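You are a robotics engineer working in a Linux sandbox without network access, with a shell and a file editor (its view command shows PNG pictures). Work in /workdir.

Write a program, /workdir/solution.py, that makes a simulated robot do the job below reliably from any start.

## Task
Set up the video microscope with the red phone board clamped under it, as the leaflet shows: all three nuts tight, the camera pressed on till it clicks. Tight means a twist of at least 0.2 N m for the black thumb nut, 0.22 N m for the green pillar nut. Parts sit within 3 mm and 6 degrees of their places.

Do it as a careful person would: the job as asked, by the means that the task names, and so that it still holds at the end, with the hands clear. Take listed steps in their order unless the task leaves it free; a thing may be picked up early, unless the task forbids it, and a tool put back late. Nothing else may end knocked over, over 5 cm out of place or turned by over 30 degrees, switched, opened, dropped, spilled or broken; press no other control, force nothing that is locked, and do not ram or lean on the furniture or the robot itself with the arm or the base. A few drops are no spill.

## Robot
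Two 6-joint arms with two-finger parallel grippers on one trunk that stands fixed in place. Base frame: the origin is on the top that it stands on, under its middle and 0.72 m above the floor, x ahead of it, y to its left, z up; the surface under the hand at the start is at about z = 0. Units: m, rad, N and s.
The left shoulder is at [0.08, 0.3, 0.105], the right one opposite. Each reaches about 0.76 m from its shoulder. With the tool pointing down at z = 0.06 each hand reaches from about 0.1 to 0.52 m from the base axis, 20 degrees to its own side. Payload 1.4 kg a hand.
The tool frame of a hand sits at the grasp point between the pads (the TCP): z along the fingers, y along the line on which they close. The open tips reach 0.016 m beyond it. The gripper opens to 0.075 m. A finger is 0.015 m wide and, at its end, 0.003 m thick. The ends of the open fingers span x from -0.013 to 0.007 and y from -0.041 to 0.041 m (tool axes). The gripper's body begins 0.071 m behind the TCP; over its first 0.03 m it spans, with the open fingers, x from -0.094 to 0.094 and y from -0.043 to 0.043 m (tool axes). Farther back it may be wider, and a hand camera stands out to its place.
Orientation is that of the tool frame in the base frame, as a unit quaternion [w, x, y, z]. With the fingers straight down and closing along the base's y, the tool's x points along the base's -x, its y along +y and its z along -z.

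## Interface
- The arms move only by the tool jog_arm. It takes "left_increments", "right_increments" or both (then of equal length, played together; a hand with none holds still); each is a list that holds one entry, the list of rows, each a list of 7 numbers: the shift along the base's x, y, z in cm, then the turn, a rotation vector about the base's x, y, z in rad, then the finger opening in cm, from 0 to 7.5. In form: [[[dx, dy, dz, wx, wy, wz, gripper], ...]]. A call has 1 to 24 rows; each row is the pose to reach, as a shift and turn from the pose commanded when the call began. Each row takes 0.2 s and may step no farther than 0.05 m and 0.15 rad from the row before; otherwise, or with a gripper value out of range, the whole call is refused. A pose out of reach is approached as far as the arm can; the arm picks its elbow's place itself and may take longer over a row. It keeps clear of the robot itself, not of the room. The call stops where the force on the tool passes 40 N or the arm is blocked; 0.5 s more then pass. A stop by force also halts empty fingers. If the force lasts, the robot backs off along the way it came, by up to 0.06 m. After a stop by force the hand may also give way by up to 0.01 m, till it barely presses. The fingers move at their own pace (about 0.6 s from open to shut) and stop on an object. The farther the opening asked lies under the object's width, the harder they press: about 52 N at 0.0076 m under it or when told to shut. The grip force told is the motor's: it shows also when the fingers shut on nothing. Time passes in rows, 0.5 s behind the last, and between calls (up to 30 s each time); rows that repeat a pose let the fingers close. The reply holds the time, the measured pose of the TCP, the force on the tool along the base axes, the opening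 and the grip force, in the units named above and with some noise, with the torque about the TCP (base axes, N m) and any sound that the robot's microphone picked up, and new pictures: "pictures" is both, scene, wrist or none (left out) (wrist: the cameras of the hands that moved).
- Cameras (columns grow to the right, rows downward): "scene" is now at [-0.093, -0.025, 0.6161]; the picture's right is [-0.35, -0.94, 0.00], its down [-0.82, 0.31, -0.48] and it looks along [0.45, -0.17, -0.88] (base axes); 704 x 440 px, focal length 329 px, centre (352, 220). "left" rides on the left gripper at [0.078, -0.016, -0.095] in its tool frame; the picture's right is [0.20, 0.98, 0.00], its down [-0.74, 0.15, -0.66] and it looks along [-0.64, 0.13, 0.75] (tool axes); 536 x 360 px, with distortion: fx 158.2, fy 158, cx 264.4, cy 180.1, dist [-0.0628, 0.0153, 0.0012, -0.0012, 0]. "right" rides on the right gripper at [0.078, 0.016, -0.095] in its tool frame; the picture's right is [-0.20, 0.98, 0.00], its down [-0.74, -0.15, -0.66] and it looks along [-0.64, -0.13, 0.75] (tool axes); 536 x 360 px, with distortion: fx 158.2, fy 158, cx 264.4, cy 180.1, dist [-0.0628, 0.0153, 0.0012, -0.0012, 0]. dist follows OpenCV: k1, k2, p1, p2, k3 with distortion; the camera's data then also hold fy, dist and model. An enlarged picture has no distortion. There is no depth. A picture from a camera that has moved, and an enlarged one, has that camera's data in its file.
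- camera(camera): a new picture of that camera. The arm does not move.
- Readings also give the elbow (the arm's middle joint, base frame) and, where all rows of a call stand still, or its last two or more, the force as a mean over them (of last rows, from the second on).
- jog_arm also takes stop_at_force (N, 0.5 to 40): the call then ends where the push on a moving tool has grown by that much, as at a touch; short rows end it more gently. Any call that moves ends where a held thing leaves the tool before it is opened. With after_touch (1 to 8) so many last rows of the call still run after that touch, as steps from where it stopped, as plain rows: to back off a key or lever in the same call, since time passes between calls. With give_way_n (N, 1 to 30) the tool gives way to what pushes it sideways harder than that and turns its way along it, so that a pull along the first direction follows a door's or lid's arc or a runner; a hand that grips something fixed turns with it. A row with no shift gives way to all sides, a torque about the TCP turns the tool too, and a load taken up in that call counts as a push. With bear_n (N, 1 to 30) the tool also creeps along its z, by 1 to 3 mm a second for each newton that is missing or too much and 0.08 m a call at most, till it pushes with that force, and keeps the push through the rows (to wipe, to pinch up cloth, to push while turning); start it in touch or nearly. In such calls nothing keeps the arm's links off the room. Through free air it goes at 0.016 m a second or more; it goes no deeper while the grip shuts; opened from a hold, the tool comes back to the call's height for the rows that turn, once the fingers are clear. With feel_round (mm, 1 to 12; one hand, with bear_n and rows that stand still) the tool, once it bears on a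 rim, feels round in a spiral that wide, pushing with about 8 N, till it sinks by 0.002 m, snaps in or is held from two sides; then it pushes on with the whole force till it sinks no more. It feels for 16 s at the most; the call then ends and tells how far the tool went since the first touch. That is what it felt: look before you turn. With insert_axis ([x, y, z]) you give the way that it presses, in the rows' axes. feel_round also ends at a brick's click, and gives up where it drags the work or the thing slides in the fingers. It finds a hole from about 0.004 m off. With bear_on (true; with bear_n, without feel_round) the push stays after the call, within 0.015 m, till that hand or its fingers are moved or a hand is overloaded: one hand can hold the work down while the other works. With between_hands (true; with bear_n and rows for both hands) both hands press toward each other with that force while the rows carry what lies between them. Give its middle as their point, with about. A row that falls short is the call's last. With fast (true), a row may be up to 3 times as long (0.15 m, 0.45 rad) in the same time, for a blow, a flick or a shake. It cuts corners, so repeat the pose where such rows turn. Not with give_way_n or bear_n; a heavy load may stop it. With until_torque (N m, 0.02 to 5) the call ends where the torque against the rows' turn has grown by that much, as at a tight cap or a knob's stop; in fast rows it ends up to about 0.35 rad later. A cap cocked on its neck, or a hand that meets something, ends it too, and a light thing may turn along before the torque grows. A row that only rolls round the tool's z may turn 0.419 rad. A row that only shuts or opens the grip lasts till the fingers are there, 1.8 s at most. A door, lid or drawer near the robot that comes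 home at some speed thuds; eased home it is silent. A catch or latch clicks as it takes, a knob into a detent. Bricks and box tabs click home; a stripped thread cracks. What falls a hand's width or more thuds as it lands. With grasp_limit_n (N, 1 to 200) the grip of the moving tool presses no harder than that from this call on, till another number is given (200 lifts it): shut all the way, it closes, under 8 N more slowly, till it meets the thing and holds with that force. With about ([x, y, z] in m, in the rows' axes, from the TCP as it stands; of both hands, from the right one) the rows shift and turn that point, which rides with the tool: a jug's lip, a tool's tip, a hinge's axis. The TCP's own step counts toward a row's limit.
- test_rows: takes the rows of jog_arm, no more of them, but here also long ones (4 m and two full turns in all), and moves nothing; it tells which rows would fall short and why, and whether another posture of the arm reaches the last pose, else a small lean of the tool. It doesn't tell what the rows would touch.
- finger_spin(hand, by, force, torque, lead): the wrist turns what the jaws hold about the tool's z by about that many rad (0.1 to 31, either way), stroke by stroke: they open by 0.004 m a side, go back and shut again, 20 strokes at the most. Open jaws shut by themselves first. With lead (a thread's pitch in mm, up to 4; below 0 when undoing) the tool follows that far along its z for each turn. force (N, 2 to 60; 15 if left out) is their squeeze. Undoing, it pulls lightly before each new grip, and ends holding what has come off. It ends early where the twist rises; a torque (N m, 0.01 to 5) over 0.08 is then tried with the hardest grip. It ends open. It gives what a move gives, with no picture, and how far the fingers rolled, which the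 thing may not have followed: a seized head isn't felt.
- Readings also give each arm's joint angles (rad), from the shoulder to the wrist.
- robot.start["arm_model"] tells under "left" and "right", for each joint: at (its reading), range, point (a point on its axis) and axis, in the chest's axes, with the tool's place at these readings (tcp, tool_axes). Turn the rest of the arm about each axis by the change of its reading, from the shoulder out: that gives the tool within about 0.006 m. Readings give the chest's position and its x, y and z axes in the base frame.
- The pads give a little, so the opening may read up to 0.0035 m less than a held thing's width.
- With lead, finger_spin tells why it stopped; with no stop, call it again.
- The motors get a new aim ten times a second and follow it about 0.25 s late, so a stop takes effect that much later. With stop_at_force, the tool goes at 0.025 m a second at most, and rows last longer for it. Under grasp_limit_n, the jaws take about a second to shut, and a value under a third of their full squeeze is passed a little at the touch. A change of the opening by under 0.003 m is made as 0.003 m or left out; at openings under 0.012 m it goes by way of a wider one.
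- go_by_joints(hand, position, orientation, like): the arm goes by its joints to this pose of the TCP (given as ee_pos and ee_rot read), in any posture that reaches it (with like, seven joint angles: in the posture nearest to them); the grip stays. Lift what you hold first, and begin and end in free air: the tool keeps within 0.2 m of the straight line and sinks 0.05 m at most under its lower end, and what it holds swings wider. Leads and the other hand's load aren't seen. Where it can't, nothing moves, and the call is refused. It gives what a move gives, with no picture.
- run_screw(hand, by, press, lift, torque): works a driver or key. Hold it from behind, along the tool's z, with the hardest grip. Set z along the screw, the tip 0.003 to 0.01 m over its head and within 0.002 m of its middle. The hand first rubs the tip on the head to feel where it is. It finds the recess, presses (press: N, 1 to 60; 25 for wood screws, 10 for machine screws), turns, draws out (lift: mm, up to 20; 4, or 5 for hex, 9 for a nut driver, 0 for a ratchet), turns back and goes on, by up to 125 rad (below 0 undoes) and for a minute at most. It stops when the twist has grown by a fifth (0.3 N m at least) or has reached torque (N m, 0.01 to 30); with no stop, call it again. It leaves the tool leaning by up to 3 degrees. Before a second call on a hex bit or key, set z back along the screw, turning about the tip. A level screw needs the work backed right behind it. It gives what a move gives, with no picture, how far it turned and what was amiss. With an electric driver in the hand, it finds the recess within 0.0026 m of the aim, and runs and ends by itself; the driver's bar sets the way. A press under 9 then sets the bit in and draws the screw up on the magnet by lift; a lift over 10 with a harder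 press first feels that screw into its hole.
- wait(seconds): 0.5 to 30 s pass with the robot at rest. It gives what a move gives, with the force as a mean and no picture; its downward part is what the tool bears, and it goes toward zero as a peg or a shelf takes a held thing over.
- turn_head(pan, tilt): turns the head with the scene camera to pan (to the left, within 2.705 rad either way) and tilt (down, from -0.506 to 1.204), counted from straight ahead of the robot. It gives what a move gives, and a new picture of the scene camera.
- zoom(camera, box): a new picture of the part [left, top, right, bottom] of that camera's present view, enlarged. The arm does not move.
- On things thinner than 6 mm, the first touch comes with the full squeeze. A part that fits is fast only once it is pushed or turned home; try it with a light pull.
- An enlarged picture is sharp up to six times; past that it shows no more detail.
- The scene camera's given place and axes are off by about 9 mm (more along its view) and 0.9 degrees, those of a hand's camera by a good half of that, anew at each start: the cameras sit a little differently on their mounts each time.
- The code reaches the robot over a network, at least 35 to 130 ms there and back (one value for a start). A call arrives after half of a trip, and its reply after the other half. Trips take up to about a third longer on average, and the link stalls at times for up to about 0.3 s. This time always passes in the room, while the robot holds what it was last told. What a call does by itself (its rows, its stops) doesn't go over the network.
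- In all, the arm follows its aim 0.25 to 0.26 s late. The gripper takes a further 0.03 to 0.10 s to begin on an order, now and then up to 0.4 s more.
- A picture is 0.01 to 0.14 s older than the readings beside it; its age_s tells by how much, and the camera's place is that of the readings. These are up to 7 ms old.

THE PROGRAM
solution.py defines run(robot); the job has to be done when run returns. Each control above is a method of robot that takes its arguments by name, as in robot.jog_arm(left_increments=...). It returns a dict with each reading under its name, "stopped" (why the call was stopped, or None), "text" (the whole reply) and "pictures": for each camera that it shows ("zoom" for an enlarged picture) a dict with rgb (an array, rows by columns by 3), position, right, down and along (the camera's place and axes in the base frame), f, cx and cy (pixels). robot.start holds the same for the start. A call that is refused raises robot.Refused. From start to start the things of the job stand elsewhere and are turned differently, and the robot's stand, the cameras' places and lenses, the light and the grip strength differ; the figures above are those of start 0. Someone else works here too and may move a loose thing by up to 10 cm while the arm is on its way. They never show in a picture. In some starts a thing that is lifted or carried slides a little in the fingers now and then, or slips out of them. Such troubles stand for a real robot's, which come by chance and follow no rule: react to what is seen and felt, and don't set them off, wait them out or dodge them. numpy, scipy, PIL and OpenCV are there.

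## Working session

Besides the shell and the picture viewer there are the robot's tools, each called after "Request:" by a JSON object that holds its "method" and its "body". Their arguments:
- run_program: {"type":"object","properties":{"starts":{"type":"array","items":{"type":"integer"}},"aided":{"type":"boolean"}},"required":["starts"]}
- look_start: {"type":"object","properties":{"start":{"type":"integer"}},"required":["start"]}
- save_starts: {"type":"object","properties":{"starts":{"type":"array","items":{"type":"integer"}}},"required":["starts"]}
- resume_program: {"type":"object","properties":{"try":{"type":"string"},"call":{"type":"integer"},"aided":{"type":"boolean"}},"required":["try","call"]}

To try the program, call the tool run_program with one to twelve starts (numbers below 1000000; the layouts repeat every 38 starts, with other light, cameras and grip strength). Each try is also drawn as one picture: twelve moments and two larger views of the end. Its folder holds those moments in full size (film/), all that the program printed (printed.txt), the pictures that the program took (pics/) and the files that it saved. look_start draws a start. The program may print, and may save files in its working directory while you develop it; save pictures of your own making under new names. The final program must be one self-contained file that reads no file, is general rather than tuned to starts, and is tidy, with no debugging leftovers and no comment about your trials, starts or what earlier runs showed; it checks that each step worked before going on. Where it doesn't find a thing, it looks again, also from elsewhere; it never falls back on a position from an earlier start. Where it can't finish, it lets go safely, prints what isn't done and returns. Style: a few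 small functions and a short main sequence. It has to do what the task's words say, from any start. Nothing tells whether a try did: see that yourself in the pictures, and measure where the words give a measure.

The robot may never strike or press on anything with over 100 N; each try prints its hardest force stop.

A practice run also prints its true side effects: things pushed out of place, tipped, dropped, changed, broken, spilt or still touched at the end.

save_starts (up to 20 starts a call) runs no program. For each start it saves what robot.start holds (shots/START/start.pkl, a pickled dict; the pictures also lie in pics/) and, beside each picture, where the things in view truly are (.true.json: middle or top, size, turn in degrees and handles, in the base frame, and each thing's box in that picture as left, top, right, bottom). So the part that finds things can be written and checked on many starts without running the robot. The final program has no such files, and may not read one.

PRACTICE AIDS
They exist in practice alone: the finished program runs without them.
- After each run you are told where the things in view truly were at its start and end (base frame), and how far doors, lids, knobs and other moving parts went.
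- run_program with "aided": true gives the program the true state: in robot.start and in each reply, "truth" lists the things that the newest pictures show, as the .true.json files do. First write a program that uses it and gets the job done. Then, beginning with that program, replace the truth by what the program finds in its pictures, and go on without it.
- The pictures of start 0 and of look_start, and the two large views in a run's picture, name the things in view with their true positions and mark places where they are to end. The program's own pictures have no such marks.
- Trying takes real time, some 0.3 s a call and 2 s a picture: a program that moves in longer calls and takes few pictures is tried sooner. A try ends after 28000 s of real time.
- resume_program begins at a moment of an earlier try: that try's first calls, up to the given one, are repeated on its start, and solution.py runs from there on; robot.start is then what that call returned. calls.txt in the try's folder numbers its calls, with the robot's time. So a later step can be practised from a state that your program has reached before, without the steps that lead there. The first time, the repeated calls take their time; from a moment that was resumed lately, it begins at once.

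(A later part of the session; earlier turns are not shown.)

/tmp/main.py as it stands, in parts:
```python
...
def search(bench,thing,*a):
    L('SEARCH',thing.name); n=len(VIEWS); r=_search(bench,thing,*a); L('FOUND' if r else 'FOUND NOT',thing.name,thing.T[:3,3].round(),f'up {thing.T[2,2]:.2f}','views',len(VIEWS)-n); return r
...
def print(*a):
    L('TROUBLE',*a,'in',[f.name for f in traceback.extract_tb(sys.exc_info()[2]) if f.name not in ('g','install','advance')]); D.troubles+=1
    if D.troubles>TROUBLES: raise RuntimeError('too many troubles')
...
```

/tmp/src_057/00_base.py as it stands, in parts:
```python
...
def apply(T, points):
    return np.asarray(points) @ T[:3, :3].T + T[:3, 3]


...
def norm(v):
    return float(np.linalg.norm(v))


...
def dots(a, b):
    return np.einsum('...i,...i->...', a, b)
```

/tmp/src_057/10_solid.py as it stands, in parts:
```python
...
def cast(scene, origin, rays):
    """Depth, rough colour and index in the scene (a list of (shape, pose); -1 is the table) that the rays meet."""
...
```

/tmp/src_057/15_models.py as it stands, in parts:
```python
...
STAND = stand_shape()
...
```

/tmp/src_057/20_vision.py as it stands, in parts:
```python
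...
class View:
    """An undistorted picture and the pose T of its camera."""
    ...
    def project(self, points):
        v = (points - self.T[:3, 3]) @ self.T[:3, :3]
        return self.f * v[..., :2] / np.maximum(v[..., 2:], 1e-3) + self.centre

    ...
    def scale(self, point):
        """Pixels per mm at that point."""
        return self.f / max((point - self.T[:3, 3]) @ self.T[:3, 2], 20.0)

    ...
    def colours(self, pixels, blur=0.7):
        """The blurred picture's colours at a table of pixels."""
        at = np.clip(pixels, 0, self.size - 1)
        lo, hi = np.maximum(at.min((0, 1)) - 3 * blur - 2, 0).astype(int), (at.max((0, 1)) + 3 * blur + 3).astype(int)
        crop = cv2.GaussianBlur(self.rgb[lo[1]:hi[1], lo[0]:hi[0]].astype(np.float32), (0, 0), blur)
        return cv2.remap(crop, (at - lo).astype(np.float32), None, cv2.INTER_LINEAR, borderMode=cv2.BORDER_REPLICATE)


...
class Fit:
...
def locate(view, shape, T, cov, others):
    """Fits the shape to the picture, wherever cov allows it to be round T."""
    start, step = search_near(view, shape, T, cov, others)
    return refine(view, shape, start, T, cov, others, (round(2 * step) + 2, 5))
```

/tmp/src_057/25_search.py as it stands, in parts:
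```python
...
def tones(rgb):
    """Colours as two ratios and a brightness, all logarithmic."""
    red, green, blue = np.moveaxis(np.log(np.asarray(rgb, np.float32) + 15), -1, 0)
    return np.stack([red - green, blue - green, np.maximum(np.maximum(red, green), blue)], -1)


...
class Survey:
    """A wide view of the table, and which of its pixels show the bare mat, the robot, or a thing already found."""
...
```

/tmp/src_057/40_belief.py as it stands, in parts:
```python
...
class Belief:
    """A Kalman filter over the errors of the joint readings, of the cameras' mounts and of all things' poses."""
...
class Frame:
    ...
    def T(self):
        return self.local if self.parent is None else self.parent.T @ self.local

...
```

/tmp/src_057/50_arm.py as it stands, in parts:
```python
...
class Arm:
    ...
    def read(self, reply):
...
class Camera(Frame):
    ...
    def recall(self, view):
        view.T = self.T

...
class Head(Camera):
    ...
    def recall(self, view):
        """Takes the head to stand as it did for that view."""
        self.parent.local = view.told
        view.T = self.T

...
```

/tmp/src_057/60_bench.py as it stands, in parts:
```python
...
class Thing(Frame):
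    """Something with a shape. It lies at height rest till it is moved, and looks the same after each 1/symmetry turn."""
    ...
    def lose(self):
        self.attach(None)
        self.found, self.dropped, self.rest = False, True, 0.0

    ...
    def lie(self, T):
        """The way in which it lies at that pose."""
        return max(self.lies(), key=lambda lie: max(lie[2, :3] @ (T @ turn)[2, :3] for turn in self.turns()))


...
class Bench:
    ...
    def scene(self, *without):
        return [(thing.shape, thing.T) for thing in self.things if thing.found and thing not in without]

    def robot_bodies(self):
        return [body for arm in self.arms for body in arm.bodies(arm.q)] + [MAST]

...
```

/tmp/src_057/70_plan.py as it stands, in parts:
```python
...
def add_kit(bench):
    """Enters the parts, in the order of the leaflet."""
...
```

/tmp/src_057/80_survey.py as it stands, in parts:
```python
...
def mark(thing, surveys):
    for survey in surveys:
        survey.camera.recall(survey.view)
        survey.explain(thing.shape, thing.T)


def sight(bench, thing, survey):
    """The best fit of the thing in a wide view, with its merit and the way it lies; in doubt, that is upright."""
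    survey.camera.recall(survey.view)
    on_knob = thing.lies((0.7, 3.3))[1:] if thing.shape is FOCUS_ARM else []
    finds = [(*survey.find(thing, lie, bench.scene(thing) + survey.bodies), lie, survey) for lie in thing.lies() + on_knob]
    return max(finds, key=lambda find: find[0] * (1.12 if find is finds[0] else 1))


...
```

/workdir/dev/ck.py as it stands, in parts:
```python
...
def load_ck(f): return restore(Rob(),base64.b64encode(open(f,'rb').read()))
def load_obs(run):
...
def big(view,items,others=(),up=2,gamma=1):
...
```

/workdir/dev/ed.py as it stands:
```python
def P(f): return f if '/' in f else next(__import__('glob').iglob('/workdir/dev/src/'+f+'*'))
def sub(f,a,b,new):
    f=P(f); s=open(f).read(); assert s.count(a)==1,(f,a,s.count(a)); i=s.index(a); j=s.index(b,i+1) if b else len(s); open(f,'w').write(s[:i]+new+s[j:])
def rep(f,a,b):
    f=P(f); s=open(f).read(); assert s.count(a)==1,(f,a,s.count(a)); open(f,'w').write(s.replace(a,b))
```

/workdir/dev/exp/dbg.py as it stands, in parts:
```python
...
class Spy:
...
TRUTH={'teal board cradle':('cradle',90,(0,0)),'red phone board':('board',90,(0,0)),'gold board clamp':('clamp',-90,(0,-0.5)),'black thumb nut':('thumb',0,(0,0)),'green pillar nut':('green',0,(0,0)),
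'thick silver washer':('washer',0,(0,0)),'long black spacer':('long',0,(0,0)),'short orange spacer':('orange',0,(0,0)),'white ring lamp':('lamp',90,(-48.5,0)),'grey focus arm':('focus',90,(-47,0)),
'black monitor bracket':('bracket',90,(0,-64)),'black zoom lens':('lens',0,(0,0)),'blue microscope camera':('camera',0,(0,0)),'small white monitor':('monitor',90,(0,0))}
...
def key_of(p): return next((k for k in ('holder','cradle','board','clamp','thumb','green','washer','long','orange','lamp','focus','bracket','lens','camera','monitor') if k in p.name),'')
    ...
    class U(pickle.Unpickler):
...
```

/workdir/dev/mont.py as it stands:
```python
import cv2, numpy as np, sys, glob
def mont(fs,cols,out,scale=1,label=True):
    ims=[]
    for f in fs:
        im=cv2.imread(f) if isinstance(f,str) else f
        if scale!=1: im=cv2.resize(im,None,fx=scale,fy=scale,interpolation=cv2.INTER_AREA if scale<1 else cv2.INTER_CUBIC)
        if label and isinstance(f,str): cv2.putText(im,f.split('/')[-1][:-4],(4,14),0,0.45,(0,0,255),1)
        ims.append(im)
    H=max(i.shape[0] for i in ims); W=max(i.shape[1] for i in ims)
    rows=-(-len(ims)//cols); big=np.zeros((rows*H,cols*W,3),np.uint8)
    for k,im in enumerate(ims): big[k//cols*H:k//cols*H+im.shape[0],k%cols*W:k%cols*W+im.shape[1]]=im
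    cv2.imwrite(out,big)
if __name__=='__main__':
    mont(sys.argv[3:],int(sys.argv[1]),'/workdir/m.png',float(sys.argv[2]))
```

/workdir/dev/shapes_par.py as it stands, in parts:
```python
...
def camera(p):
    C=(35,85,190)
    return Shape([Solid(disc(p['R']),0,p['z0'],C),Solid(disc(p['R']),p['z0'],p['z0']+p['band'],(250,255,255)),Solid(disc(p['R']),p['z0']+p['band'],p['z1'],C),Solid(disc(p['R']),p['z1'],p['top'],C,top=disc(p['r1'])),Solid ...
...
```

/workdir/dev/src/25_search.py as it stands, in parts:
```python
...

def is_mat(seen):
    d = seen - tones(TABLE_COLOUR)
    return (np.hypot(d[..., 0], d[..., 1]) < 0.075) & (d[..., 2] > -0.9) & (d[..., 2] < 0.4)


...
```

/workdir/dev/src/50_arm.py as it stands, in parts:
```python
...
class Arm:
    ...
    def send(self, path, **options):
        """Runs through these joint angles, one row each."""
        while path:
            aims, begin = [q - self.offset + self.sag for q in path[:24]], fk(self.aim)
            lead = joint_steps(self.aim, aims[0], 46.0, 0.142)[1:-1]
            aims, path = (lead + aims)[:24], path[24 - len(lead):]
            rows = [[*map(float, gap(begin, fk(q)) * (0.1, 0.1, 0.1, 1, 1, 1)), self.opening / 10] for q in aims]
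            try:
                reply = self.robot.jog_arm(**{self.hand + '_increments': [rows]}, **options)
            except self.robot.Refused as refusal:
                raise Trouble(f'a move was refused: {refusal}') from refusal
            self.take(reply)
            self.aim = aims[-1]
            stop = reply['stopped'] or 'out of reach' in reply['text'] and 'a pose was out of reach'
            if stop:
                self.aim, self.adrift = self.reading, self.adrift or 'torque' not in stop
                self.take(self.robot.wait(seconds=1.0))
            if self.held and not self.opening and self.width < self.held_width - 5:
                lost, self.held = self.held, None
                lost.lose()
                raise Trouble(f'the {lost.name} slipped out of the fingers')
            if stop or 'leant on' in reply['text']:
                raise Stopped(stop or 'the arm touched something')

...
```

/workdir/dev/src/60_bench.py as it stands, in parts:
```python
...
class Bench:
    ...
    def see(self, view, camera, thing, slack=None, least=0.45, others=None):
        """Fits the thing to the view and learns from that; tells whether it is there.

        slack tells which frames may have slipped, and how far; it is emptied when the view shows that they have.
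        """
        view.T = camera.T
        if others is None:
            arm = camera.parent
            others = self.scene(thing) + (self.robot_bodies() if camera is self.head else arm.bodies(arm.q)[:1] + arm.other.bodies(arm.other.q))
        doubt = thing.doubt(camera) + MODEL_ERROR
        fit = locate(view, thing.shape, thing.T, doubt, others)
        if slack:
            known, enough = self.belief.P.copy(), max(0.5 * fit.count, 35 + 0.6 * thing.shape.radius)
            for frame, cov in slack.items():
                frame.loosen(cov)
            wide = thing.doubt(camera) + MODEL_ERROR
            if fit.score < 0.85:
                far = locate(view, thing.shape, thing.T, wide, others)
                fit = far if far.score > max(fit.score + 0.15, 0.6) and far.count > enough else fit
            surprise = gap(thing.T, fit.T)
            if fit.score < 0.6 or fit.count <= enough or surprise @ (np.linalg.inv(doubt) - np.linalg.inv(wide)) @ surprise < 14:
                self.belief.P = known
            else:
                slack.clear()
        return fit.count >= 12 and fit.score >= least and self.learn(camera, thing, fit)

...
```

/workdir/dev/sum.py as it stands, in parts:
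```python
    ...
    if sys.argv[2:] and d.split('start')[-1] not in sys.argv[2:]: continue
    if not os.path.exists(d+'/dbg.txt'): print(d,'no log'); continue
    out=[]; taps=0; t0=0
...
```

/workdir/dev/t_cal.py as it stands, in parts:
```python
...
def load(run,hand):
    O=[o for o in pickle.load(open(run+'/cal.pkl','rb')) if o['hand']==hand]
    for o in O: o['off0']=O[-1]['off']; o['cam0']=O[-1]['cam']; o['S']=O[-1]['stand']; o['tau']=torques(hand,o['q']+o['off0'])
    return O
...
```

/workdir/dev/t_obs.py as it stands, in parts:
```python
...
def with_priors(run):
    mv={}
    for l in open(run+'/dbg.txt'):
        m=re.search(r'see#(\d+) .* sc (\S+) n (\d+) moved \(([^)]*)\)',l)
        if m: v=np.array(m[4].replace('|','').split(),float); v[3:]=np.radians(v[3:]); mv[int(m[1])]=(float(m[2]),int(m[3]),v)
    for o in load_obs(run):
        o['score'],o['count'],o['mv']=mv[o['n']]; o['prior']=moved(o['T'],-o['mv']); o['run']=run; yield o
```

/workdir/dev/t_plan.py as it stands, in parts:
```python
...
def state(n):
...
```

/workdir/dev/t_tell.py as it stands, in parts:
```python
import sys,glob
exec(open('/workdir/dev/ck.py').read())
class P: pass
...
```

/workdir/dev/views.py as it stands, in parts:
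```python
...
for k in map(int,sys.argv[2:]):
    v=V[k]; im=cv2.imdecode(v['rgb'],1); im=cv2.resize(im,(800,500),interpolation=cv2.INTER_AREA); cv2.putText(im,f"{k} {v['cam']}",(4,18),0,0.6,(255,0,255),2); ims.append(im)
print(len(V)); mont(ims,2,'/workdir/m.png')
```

```bash
cd /workdir; cat > dev/t_col.py <<'EOF'
import sys; A=sys.argv[1:]; sys.argv=['x']
exec(open('/workdir/dev/ck.py').read())
def presence(view, shape, T, others):
    corners = np.clip(view.project(apply(T, shape.corners)), 0, view.size - 1)
    lo, hi = corners.min(0), corners.max(0)
    pixels = np.stack(np.meshgrid(*np.linspace(lo, hi, 30).T), -1)
    rays = view.rays(pixels.reshape(-1, 2))
    (_, there, owner), (_, gone, _) = cast([(shape, T), *others], view.T[:3, 3], rays), cast(others, view.T[:3, 3], rays)
    seen, there, gone = (tones(rgb) * (1, 1, 0.5) for rgb in (view.colours(pixels, 1.5).reshape(-1, 3), there, gone))
    change = there - gone
    telling = (owner == 0) & (np.linalg.norm(change, axis=1) > 0.2)
    if telling.sum() < 15: return np.nan, telling.sum(), (owner==0).sum()
    return np.median((dots(seen - gone, change) / np.maximum(dots(change, change),1e-6))[telling]), telling.sum(), (owner==0).sum()
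class B:
    belief=Belief(); things=[]
    def add(s,t): s.things.append(t); return t
b=B(); b.stand=b.add(Thing(b.belief,'stand',STAND)); add_kit(b); KIT=b.things[1:]
def seat_of(p,S): return (S if p.seat.host is b.stand else seat_of(p.seat.host,S))@p.seat.local
R=[]
for run in A:
    obs=load_obs(run); log=open(run+'/dbg.txt').read(); S=None
    grips=[]; held=False; state={}; done=0
    for l in log.split('\n'):
        if m:=re.search(r'see#(\d+)',l): state[int(m[1])]=(held,done)
        elif 'grip (0' in l: held=True
        elif ' grip (' in l or 'slipped out' in l: held=False
        elif m:=re.search(r'CHECKPOINT (\d+)',l): done=int(m[1])
    for o in obs:
        if o['name']=='stand': S=o['T']
        h,done=state[o['n']]
        p=next((p for p in KIT if p.name==o['name']),None)
        if p and S is not None:
            ctx='seat' if norm(seat_of(p,S)[:3,3]-o['T'][:3,3])<10 and not h else 'table' if o['T'][2,3]<12 and not h else 'other'
            if ctx=='seat' and KIT.index(p)!=done: ctx='mark'
            if ctx in('seat','table'): R.append((run,o['n'],key_of(p),ctx,o['cam'],*presence(o['view'],p.shape,o['T'],o['others'])))
        if o['name']=='stand' and h and done>0:
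            p=KIT[done]; T=seat_of(p,S)
            if all(norm(U[:3,3]-T[:3,3])>45 for sh,U in o['others'] if sh is p.shape):
                R.append((run,o['n'],key_of(p),'absent',o['cam'],*presence(o['view'],p.shape,T,o['others']+[(STAND,S)])))
        if o['name']=='stand' and not h and done<15 and o['n']%3==0:
            p=KIT[done+1]; T=seat_of(p,S)
            if any(sh is KIT[done].shape and norm(U[:3,3]-seat_of(KIT[done],S)[:3,3])<6 for sh,U in o['others']):
                R.append((run,o['n'],key_of(p),'absent',o['cam'],*presence(o['view'],p.shape,T,o['others']+[(STAND,S)])))
pickle.dump(R,open(f'/tmp/col_{os.getpid()}.pkl','wb'))
EOF
export OMP_NUM_THREADS=1; rm -f /tmp/col_*.pkl; time (python3 dev/t_col.py runs/056_start* runs/054_start* > /tmp/c1.txt 2>&1 & python3 dev/t_col.py runs/055_start* runs/057_start* > /tmp/c2.txt 2>&1; wait); tail -3 /tmp/c1.txt /tmp/c2.txt
cat > /tmp/cs.py <<'EOF'
import pickle,glob,numpy as np
R=[r for f in glob.glob('/tmp/col_*.pkl') for r in pickle.load(open(f,'rb'))]
for k in ('cradle','board','clamp','thumb','long','lamp','orange','focus','bracket','washer','green','lens','camera','monitor'):
    s=k.ljust(8)
    for ctx in ('seat','table','absent'):
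        v=np.array([r[5] for r in R if r[2]==k and r[3]==ctx and (ctx=='absent' or '057' not in r[0])]); n=np.isnan(v).sum(); v=v[~np.isnan(v)]
        s+=f' | {ctx} {len(v):3d}+{n:2d} '+(' '.join(f'{x:5.2f}' for x in np.percentile(v,(0,3,20,50) if ctx!='absent' else (50,80,97,100))) if len(v) else '')
    print(s)
EOF
python3 /tmp/cs.py
```

```text
cradle   | seat  96+ 0  0.73  0.79  0.87  0.93 | table  76+ 0  0.73  0.75  0.82  0.89 | absent   0+ 0 
board    | seat 109+ 0  0.81  0.89  0.95  0.99 | table  61+ 0  0.67  0.68  0.76  0.83 | absent  74+ 2  0.05  0.08  0.16  0.18
clamp    | seat 197+ 0  0.66  0.69  0.80  0.89 | table 142+ 0  0.87  0.92  1.01  1.08 | absent 485+35  0.04  0.10  0.17  0.25
thumb    | seat 144+ 0  0.32  0.78  0.91  1.00 | table 136+ 0  0.85  0.99  1.12  1.24 | absent 119+31  0.13  0.27  0.65  0.89
long     | seat  86+ 0  0.40  0.75  0.90  1.00 | table  79+ 0  0.95  0.98  1.04  1.14 | absent 245+202  0.05  0.16  0.27  1.00
lamp     | seat  83+ 1  0.55  0.61  0.79  0.88 | table  70+ 0  0.36  0.44  0.65  0.81 | absent 352+106  0.07  0.16  0.36  0.76
orange   | seat  76+ 0  0.77  0.84  0.94  1.05 | table  75+ 0  0.75  0.79  0.89  1.00 | absent 367+67  0.02  0.08  0.15  0.18
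focus    | seat  87+ 7  0.61  0.71  0.82  0.91 | table  80+ 0  0.61  0.73  0.83  0.92 | absent 466+ 8  0.09  0.23  0.37  0.44
bracket  | seat 113+ 0  0.81  0.87  1.00  1.10 | table  88+ 0  0.92  1.00  1.13  1.24 | absent 447+11  0.12  0.26  0.47  0.67
washer   | seat  91+ 0  0.20  0.32  0.48  0.60 | table  69+ 0 -0.14  0.09  0.35  0.56 | absent 156+ 5 -0.09  0.08  0.50  1.01
green    | seat  87+ 0  0.53  0.62  0.78  0.90 | table  71+ 0  0.39  0.56  0.78  0.83 | absent  51+ 5  0.03  0.06  0.10  0.10
lens     | seat 102+ 0  0.76  0.78  0.95  1.05 | table  64+ 0  0.92  0.95  1.05  1.11 | absent 253+ 1  0.19  0.28  0.37  0.51
camera   | seat 104+ 0  0.71  0.74  0.84  0.91 | table  70+ 0  0.79  0.82  0.89  0.93 | absent  13+11  0.02  0.06  0.10  0.12
monitor  | seat 110+ 3  0.02  0.08  0.73  0.97 | table 100+ 2 -0.28  0.21  0.36  0.64 | absent  16+11  0.01  0.12  0.19  0.21
real	0m58.911s
user	1m47.660s
sys	0m4.565s
tail: option used in invalid context -- 3
```

```bash
cd /workdir; cat > /tmp/cs2.py <<'EOF'
import pickle,glob,numpy as np
R=sorted(r for f in glob.glob('/tmp/col_*.pkl') for r in pickle.load(open(f,'rb')))
G=[]
for r in R:
    if r[3]!='seat': continue
    if G and G[-1][-1][0]==r[0] and G[-1][-1][2]==r[2] and r[1]-G[-1][-1][1]<3: G[-1].append(r)
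    else: G.append([r])
for g in sorted(G,key=lambda g:(g[0][2],g[0][0])):
    v=np.array([r[5] for r in g])
    if np.isnan(v).all() or np.nanmean(v)<0.55 and (g[0][2]!='washer' or np.nanmean(v)<0.48): print(g[0][0][5:],g[0][1],g[0][2],' '.join(f'{r[4][0]}{r[5]:.2f}/{r[6]}' for r in g))
print([ (r[0][5:],r[1],r[2],r[4][0],round(r[5],2),r[6]) for r in R if r[3]=='absent' and r[5]>0.5])
EOF
python3 /tmp/cs2.py | sed 's/np.float64//g; s/np.int64//g' | cut -c1-2500
```

```text
057_start207 103 board l0.13/238
057_start191 197 clamp r0.18/532 s0.20/263
057_start191 202 clamp s0.20/332
057_start191 206 clamp r0.11/475 s0.14/182
057_start191 211 clamp s0.21/327 l0.16/326
057_start195 100 clamp l0.01/461 s0.12/295
057_start195 105 clamp s0.15/343
057_start195 111 clamp s0.04/93
057_start199 142 clamp l-0.02/487 s0.06/648
057_start212 143 clamp r0.01/520 s0.15/455
057_start212 148 clamp s0.19/468
057_start212 152 clamp r-0.04/418 s0.15/141
057_start212 157 clamp s0.20/469
057_start212 161 clamp l-0.09/462 s0.15/289
057_start214 176 clamp r0.08/482
057_start214 181 clamp s0.16/346
057_start218 141 clamp l0.01/462 s0.09/488
057_start218 148 clamp s0.09/498 r0.04/423
057_start190 356 long l0.30/359
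057_start190 361 long l0.28/77
057_start207 368 long l0.02/437
057_start207 374 long r0.24/543
057_start207 382 long r0.08/463
054_start43 689 monitor l0.30/59 s1.03/311 l0.25/39
055_start45 642 monitor l0.02/17
057_start211 811 monitor lnan/10
057_start214 437 orange s0.08/123
057_start220 401 orange r-0.03/572
057_start220 420 orange r-0.04/52
057_start220 427 orange s-0.08/85
057_start220 444 orange l-0.07/334
055_start42 300 thumb l0.32/562
054_start150 496 washer r0.44/424 l0.36/410 s0.52/438
054_start39 510 washer r0.46/426 l0.37/399 s0.45/451
056_start69 490 washer l0.50/464 r0.23/385 s0.58/226
056_start71 509 washer l0.52/513 r0.37/396
057_start195 409 washer l-0.21/442
057_start195 413 washer l-0.04/460
057_start195 416 washer s0.00/359
057_start199 514 washer r-0.05/410 s-0.31/352 r0.13/146
057_start199 521 washer s-0.07/356
057_start203 516 washer r-0.02/410 s-0.28/401
057_start211 583 washer l0.29/531
057_start211 590 washer s-0.06/392
[('054_start150', 426, 'bracket', 's', (0.57), (57)), ('054_start40', 451, 'bracket', 's', (0.67), (90)), ('054_start40', 457, 'bracket', 's', (0.55), (67)), ('054_start40', 460, 'bracket', 's', (0.64), (98)), ('054_start40', 466, 'bracket', 's', (0.59), (66)), ('054_start46', 428, 'bracket', 'r', (0.51), (38)), ('054_start46', 434, 'bracket', 'r', (0.54), (39)), ('055_start42', 528, 'washer', 'l', (0.97), (353)), ('055_start42', 534, 'washer', 'l', (1.01), (289)), ('055_start49', 363, 'lamp', 'r', (0.6), (114)), ('055_start54', 326, 'long', 'l', (0.54), (43)), ('056_start57', 543, 'washer', 'r', (0.55), (319)), ('056_start65', 447, 'bracket', 's', (0.53), (44)), ('056_start70', 304, 'long', 'r', (1.0), (43)), ('056_start73', 285, 'thumb', 'l', (0.89), (41)), ('056_start75', 348, 'lamp', 'l', (0.5), (414)), ('057_start190', 360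, 'lamp', 'l', (0.57), (185)), ('057_start195', 173, 'thumb', 'l', (0.88), (578)), ('057_start195', 363, 'bracket', 'l', (0.51), (110)), ('057_start199', 183, 'thumb', 'l', (0.64), (544)), ('057_start199', 189, 'thumb', 'l', (0.62), (544)), ('057_start199', 195, 'thumb', 'l', (0.62), (544)), ('057_start199', 201, 'thumb', 'l', (0.61), (544)), ('057_start199', 231, 'thumb', 's', (0.67), (614)), ('057_start199', 234, 'thumb', 's', (0.67), (614)), ('057_start199', 468, 'bracket', 'l', (0.54), (94)), ('057_start199', 501, 'washer', 'l', (0.75), (305)), ('057_start199', 589, 'lens', 'r', (0.51), (197)), ('057_start207', 405, 'lamp', 's', (0.76), (103)), ('057_start211', 573, 'washer', 's', (0.65), (19)), ('057_start212', 198, 'thumb', 'l', (0.57), (550))]
```

```bash
cd /workdir; cat > /tmp/e4.py <<'EOF'
exec(open('/workdir/dev/ed.py').read())
rep('25','''def is_mat(seen):''','''def lacks(view, shape, T, others):
    """Whether the colours where the shape should show are rather those of what lies behind it."""
    corners = np.clip(view.project(apply(T, shape.corners)), 0, view.size - 1)
    pixels = np.stack(np.meshgrid(*np.linspace(corners.min(0), corners.max(0), 30).T), -1)
    there, gone = (cast(scene, view.T[:3, 3], view.rays(pixels.reshape(-1, 2)))[1] for scene in ([(shape, T), *others], others))
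    seen, change = ((tones(rgb) - tones(gone)) * (1, 1, 0.5) for rgb in (view.colours(pixels, 1.5).reshape(-1, 3), there))
    telling = dots(change, change) > 0.04
    return telling.sum() > 25 and np.median(dots(seen, change)[telling] / dots(change, change)[telling]) < 1 / 3


def is_mat(seen):''')
rep('60','''        view.T = camera.T
        if others is None:''','''        def fitted(cov):                          # the stand has many edges that could pass for those of a part on it
            fit = locate(view, thing.shape, thing.T, cov, others)
            return Fit(fit.T) if isinstance(thing.parent, Thing) and lacks(view, thing.shape, fit.T, others) else fit

        view.T = camera.T
        if others is None:''')
rep('60','fit = locate(view, thing.shape, thing.T, doubt, others)','fit = fitted(doubt)')
rep('60','far = locate(view, thing.shape, thing.T, wide, others)','far = fitted(wide)')
EOF
python3 /tmp/e4.py; cat > /tmp/v20.py <<'EOF'
import sys; A=sys.argv[1:]; sys.argv=['x']
exec(open('/workdir/dev/ck.py').read())
V=pickle.load(open(f'/workdir/runs/{A[0]}/views.pkl','rb')); c=np.array(eval(A[1]),float); ims=[]
for k in eval(A[2]):
    v=V[k]; im=cv2.imdecode(v['rgb'],1); T=v['T']; p=(c-T[:3,3])@T[:3,:3]; u=v['f']*p[:2]/p[2]+v['centre']; s=v['f']/p[2]*float(A[3])
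    M=np.array([[200/s,0,200-u[0]*200/s],[0,200/s,200-u[1]*200/s]]); im=cv2.warpAffine(im,M,(400,400)); cv2.putText(im,f"{k} {v['cam']}",(4,16),0,0.55,(255,0,255),2); ims.append(im)
cv2.imwrite(A[4],np.hstack(ims)); print(len(V),[v['cam'][0] for v in V])
EOF
grep -n "SEARCH\|FOUND\|merit" runs/057_start212/dbg.txt | tail -250 | head -40 | cut -c1-90 | tr '\n' ';'; python3 /tmp/v20.py 057_start212 "(356,-365,20)" "(-48,-47,-45,-44)" 110 /tmp/a.png;  python3 /tmp/v20.py 057_start195 "(143,-177,22)" "(14,15,16,17)" 110 /tmp/b.png; python3 /tmp/v20.py 057_start219 "(135,-60,10)" "(-1,)" 110 /tmp/c.png; python3 dev/mont.py 1 1 /tmp/a.png /tmp/b.png
```

```text
809:[776 1540s]   find merit 0.14 [ 534. -234.    9.];810:[776 1540s]   find merit 0.05 [ 542. -263.   42.];811:[776 1540s]   find merit 0.06 [ 616. -399.   37.];812:[776 1540s]   find merit 0.13 [ 542. -246.    1.];813:[776 1540s]   find merit 0.08 [ 544. -266.   35.];814:[779 1568s]   find merit 0.08 [265. 337.  19.];815:[779 1568s]   find merit 0.07 [264. 339.  33.];816:[779 1568s]   find merit 0.06 [283. 432.  21.];817:[779 1568s]   find merit 0.08 [220. 330.  41.];818:[779 1568s]   find merit 0.04 [276. 440.  22.];819:[779 1568s]   find merit 0.08 [230. 329.  24.];820:[782 1595s]   find merit 0.05 [ 120. -729.  -12.];821:[782 1595s]   find merit 0.02 [  88. -702.   29.];822:[782 1595s]   find merit 0.01 [  65. -767.   34.];823:[782 1595s]   find merit 0.03 [ 115. -736.   18.];824:[782 1595s]   find merit 0.03 [ 118. -658.   21.];825:[782 1595s]   find merit 0.02 [ 129. -688.   28.];826:[787 1624s]   find merit 0.02 [750. 163.  -6.];827:[787 1624s]   find merit 0.02 [736. 192.  24.];828:[787 1624s]   find merit 0.02 [766. 112.  31.];829:[787 1624s]   find merit 0.02 [714.  38.  17.];830:[787 1624s]   find merit 0.06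 [708. 151.  32.];831:[787 1624s]   find merit 0.08 [720.  95.  22.];832:[791 1652s]   find merit 0.07 [452. 409.  14.];833:[791 1652s]   find merit 0.08 [434. 504.  18.];834:[791 1652s]   find merit 0.09 [455. 411.  38.];835:[791 1652s]   find merit 0.12 [426. 410.  25.];836:[791 1652s]   find merit 0.09 [466. 412.  23.];837:[791 1652s]   find merit 0.10 [429. 411.  21.];838:[795 1682s]   find merit 0.15 [-55.  29.  -8.];839:[795 1682s]   find merit 0.09 [-73. -14.  26.];840:[795 1682s]   find merit 0.06 [-57.  29.  41.];841:[795 1682s]   find merit 0.04 [-35.  32.  25.];842:[795 1682s]   find merit 0.05 [-72.  37.   6.];843:[795 1682s]   find merit 0.06 [-119.   -6.   24.];844:[799 1708s]   find merit 0.05 [ 408. -367.    2.];845:[799 1708s]   find merit 0.08 [ 376. -344.   31.];846:[799 1708s]   find merit 0.02 [ 426. -332.   30.];847:[799 1708s]   find merit 0.09 [ 413. -339.   -9.];848:[799 1708s]   find merit 0.09 [ 536. -240.   11.];59 ['s', 's', 'r', 's', 's', 's', 's', 's', 'r', 'r', 'l', 'r', 's', 's', 's', 's', 's', 'r', 'l', 'l', 'l', 'r', 'l', 'l', 'r', 'l', 'l', 'l', 's', 's', 's', 's', 's', 'r', 'l', 'r', 'l', 'r', 'r', 'l', 'l', 'l', 'r', 'r', 's', 's', 's', 's', 's', 'r', 'l', 'r', 'l', 'r', 'r', 'l', 'l', 'l', 'r']
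116 ['s', 's', 'r', 's', 's', 's', 's', 's', 'r', 's', 's', 's', 's', 's', 'r', 's', 's', 's', 's', 's', 'l', 'r', 'l', 'r', 'l', 'l', 'l', 'l', 'l', 'l', 'l', 's', 's', 's', 's', 's', 'l', 'l', 'r', 'r', 'l', 'l', 'l', 'l', 'l', 'l', 'l', 's', 's', 's', 's', 's', 'r', 'l', 'r', 'r', 'l', 'l', 'l', 'l', 'l', 'l', 'l', 's', 's', 's', 's', 's', 'r', 'l', 'r', 'l', 'l', 'l', 'r', 'l', 'l', 'r', 'r', 's', 's', 's', 's', 's', 'l', 'l', 'l', 'l', 'l', 'r', 'l', 'l', 'l', 'l', 'l', 's', 's', 's', 's', 's', 'l', 'l', 'r', 'l', 'l', 'l', 'r', 'l', 'l', 'r', 'l', 'r', 's', 'r', 'r', 's']
7 ['s', 's', 'l', 's', 'r', 's', 'l']
```

View /workdir/m.png

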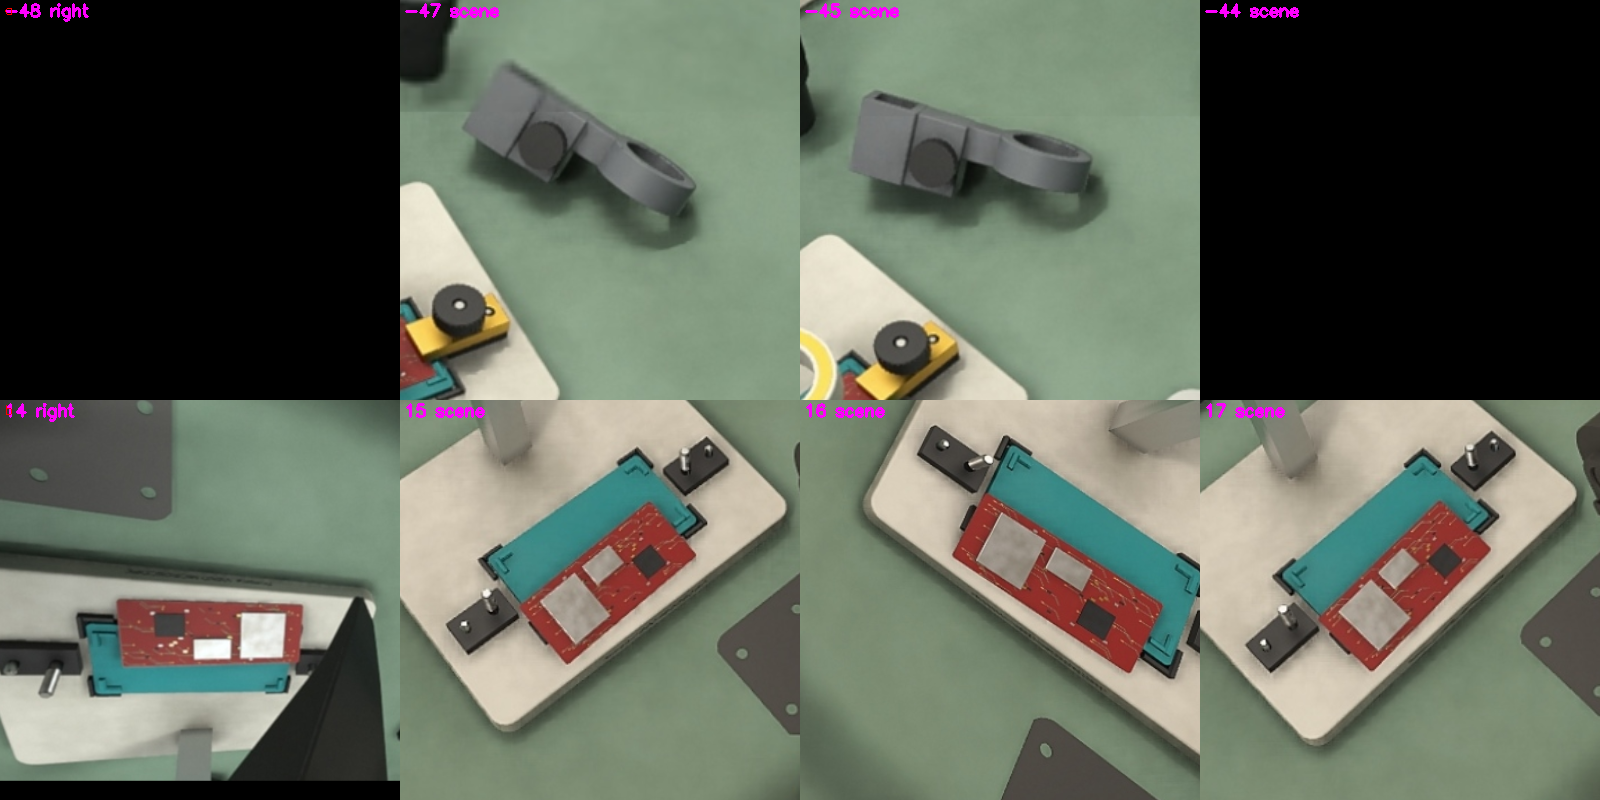

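```bash
cd /workdir; cat > dev/t_drop.py <<'EOF'
# offline search in saved head views: t_drop.py RUN PARTINDEX VIEWS
import sys; A=sys.argv[1:]; sys.argv=['x']
exec(open('/workdir/dev/ck.py').read())
import glob
Survey.__init__=_Survey; Survey.find=_find
def setup(run,k):
    b,stand,parts=load_ck(glob.glob(f'/workdir/runs/{run}/ck_{k}_*.z')[0]); p=parts[k]; p.lose()
    return b,p,pickle.load(open(f'/workdir/runs/{run}/views.pkl','rb'))
def survey_of(b,p,v):
    C=v['T']; view=View(dict(rgb=np.ascontiguousarray(cv2.imdecode(v['rgb'],1)[:,:,::-1]),f=v['f'],cx=v['centre'][0]+.5,cy=v['centre'][1]+.5,position=C[:3,3]/1000,right=C[:3,0],down=C[:3,1],along=C[:3,2]))
    for a,q in zip(b.arms,v['q']): a.reading=q-a.offset
    cam=b.head if v['cam']=='scene' else next(a.camera for a in b.arms if a.hand==v['cam']); cam.recall(view)
    s=Survey(cam,view,b.robot_bodies())
    for o in b.things:
        if o.found and o is not p: mark(o,[s])
    return s
def crop(view,items,others,size=110):
    c=apply(items[0][1],items[0][0].middle); u=view.project(c); s=view.scale(c)*size; im=big(view,items,others,1)
    return cv2.warpAffine(im,np.array([[200/s,0,200-u[0]*200/s],[0,200/s,200-u[1]*200/s]]),(400,400))
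if A:
    b,p,V=setup(A[0],int(A[1])); ims=[]
    for k in eval(A[2]):
        s=survey_of(b,p,V[k]); t=time.time()
        _f=Survey.find
        def find(self,thing,lie,others):
            m,f=_f(self,thing,lie,others); print('   lie',lie[2,:3].round(2),f'merit {m:.2f}',f and (round(f.score,2),apply(f.T,thing.shape.middle).round(),f.T[2,:3].round(2))); return m,f
        Survey.find=find; m,f,lie,_=sight(b,p,s); Survey.find=_f
        print(k,V[k]['cam'],f'{m:.2f} {time.time()-t:.0f}s',[(t['centre'],t['foot_top_z']) for t in V[k]['truth'] if TRUTH.get(t['name'],[0])[0]==key_of(p)])
        if f: ims.append(crop(s.view,[(p.shape,f.T)],b.scene(p)))
    cv2.imwrite(A[3] if A[3:] else '/workdir/m.png',np.hstack(ims))
EOF
export OMP_NUM_THREADS=1; python3 dev/t_drop.py 057_start212 9 "(12,14)" /tmp/a.png; python3 dev/t_drop.py 057_start195 1 "(15,16)" /tmp/b.png;  python3 dev/mont.py 2 1 /tmp/a.png /tmp/b.png
```

```text
   lie [0. 0. 1.] merit 0.14 (0.34, array([ 372., -380.,   10.]), array([0.08, 0.24, 0.97]))
   lie [0. 1. 0.] merit 0.08 (0.28, array([ 372., -372.,    8.]), array([ 0.12,  0.98, -0.14]))
   lie [ 0.  0. -1.] merit 0.15 (0.31, array([ 369., -368.,   11.]), array([ 0.13, -0.25, -0.96]))
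   lie [ 0. -1. -0.] merit 0.09 (0.31, array([ 368., -381.,   16.]), array([ 0.02, -1.  , -0.08]))
   lie [0.   0.89 0.45] merit 0.16 (0.4, array([ 367., -370.,   11.]), array([0.2 , 0.67, 0.72]))
   lie [ 0.   -0.89  0.45] merit 0.13 (0.38, array([ 354., -358.,   31.]), array([ 0.05, -0.81,  0.59]))
12 scene 0.14 22s [([0.356, -0.365, 0.022], [-0.022, 0.066])]
   lie [0. 0. 1.] merit 0.16 (0.37, array([ 375., -379.,    9.]), array([0.12, 0.25, 0.96]))
   lie [0. 1. 0.] merit 0.09 (0.29, array([ 370., -374.,    8.]), array([0.3 , 0.95, 0.05]))
   lie [ 0.  0. -1.] merit 0.15 (0.33, array([ 361., -363.,   21.]), array([ 0.13, -0.13, -0.98]))
   lie [ 0. -1. -0.] merit 0.09 (0.35, array([ 364., -370.,   -2.]), array([ 0.28, -0.96, -0.04]))
   lie [0.   0.89 0.45] merit 0.06 (0.27, array([ 357., -366.,   19.]), array([0.03, 0.87, 0.49]))
   lie [ 0.   -0.89  0.45] merit 0.11 (0.34, array([ 352., -359.,   39.]), array([ 0.02, -0.7 ,  0.71]))
14 scene 0.16 20s [([0.356, -0.365, 0.022], [-0.022, 0.066])]
   lie [0. 0. 1.] merit 0.10 (0.43, array([ 470., -267.,    3.]), array([-0.09, -0.13,  0.99]))
   lie [-0.  0. -1.] merit 0.12 (0.58, array([ 142., -196.,   -9.]), array([-0.03, -0.17, -0.99]))
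15 scene 0.12 6s [([0.15, -0.177, 0.024], [0.016, 0.031])]
   lie [0. 0. 1.] merit 0.09 (0.34, array([ 476., -340.,    1.]), array([-0.05, -0.06,  1.  ]))
   lie [-0.  0. -1.] merit 0.21 (0.62, array([161., 621.,   6.]), array([ 0.19, -0.19, -0.96]))
16 scene 0.21 5s [([0.15, -0.177, 0.024], [0.016, 0.031])]
```

View /workdir/m.png

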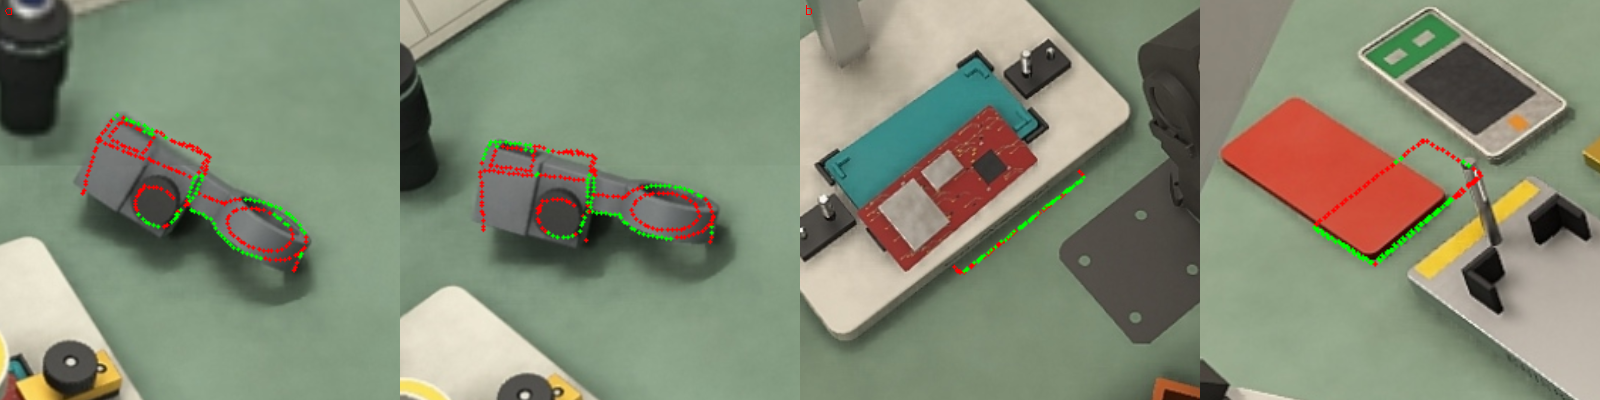

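```bash
cd /workdir; w(){ awk -F'[][ ]' "\$2>=$2 && \$2<=$3" runs/057_start$1/dbg.txt | grep -v "find merit" | cut -c1-190; }; w 219 555 577; echo; w 199 484 504 | grep -v "see#.*stand"
```

```text
[555 1187s] see#385 s ring lamp: ok sc 0.63 n 202 moved (0.3 0.5 -0.2 | 0.0 0.1 0.1) sd (2.4 2.2 2.3 | 0.6 0.6 0.7) px/mm 2.4
[555 1187s] in hand (-0.0 0.1 -0.5 | 0.0 -0.2 0.3)
[557 1192s] see#386 r ring lamp: ok sc 0.92 n 360 moved (0.0 -0.1 0.2 | -0.0 -0.2 0.1) sd (0.2 0.2 0.3 | 0.3 0.3 0.2) px/mm 2.2
[558 1195s]   settle r 1 calls, miss (0.6 -1.1 -0.9 | -0.3 -0.1 0.7) F [ 0.2  0.7 -0.7] sag 
[561 1200s]   grip (43,) width 43.2 squeeze 0.2
[562 1201s] ===== ring lamp left pinch w30 tilt -58 drop 0 sweep 0 cost 4.3 lean 51 STOPOVER [184.27  52.04] from [132.  -9.  22.] cpu 19 LEAN 0.90 j3 0.026
[565 1229s]   grip (43,) width 42.8 squeeze 0.0
[567 1234s] see#387 l ring lamp: NO sc 0.43 n 274 moved (5.5 -1.3 1.5 | 0.9 0.5 4.1) sd (3.2 3.4 3.0 | 0.6 0.5 2.6) px/mm 4.4
[567 1234s] TROUBLE the ring lamp is not where it was; trying again in ['fetch', 'make_sure']
[568 1237s] SEARCH ring lamp
[570 1237s] FOUND ring lamp [131. -29.  22.] up -1.00 views 1
[573 1264s]   grip (75.0,) width 75.1 squeeze 0.1
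[576 1269s] FAR #388 r ring lamp 0.34/525 -> 0.87/520 (-0.8 17.9 1.2 | 3.4 0.4 0.9)
[576 1269s] see#388 r ring lamp: ok sc 0.87 n 520 moved (-0.8 17.9 1.2 | 3.4 0.4 0.9) sd (11.0 12.4 7.5 | 6.0 5.9 11.6) px/mm 3.0
[577 1269s] EXAMINED ring lamp [131. -68.   8.] up [ 0.04 -0.01 -1.  ] ([0.135, -0.06, 0.009], [-0.006, 0.024], [0.058, 0.127, 0.022])
[577 1269s] TROUBLE no hand can take the ring lamp to its place
[577 1269s] FAILED Traceback (most recent call last):

[484 976s]   settle l 1 calls, miss (0.5 -0.2 0.9 | -0.1 -0.4 -0.3) F [ 0.1 -0.1 -0.6] sag 
[485 976s] see#335 l long spacer: ok sc 1.00 n 217 moved (-0.2 0.2 0.6 | 0.2 0.0 0.2) sd (1.2 1.2 0.8 | 0.3 0.3 1.2) px/mm 4.2
[487 981s]   settle l 2 calls, miss (-0.0 -0.3 -0.5 | -0.1 -0.1 0.1) F [ 0.8 -1.4  0.9] sag [ 1.  2.  1. -4.  3. -3.]
[488 982s]   grip (0, 200) width 29.1 squeeze 57.7
[490 984s] see#336 l long spacer: ok sc 0.93 n 210 moved (0.1 0.5 0.3 | 0.3 0.1 -0.0) sd (0.7 1.1 1.0 | 1.0 0.7 0.4) px/mm 4.0
[491 984s] see#337 s long spacer: NO sc 0.00 n 0 moved (0.0 0.0 0.0 | 0.0 0.0 0.0) sd (1.0 1.1 0.9 | 0.3 0.3 0.5) px/mm 3.4
[491 984s] in hand (0.7 -0.2 -0.5 | 0.2 0.2 0.0)
[493 988s] see#338 l long spacer: ok sc 0.72 n 206 moved (-0.0 0.0 -0.1 | -0.0 0.1 0.0) sd (0.3 0.2 0.6 | 0.2 0.3 0.3) px/mm 4.0
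[494 991s]   settle l 1 calls, miss (0.4 -0.2 2.3 | 0.5 -0.2 -0.3) F [ 0.7 -0.2  2. ] sag 
[497 995s] MOVED long black spacer [203. 106.  15.] [0.0, 0.03]
[497 995s]   grip (43,) width 43.1 squeeze 0.0
[498 997s] ===== long spacer right pinch 0 tilt 62 drop 0 sweep 0 cost 1.5  from [230.  90.   0.] cpu 2 LEAN 0.00 j3 -0.009
[501 1007s]   grip (43,) width 42.8 squeeze 0.2
[504 1014s] see#339 r long spacer: NO sc 0.27 n 116 moved (3.0 -9.0 -7.7 | -1.5 0.0 -0.2) sd (3.5 3.9 3.3 | 0.6 0.5 2.6) px/mm 3.2
[504 1014s] TROUBLE the long spacer is not where it was; trying again in ['fetch', 'make_sure']
```

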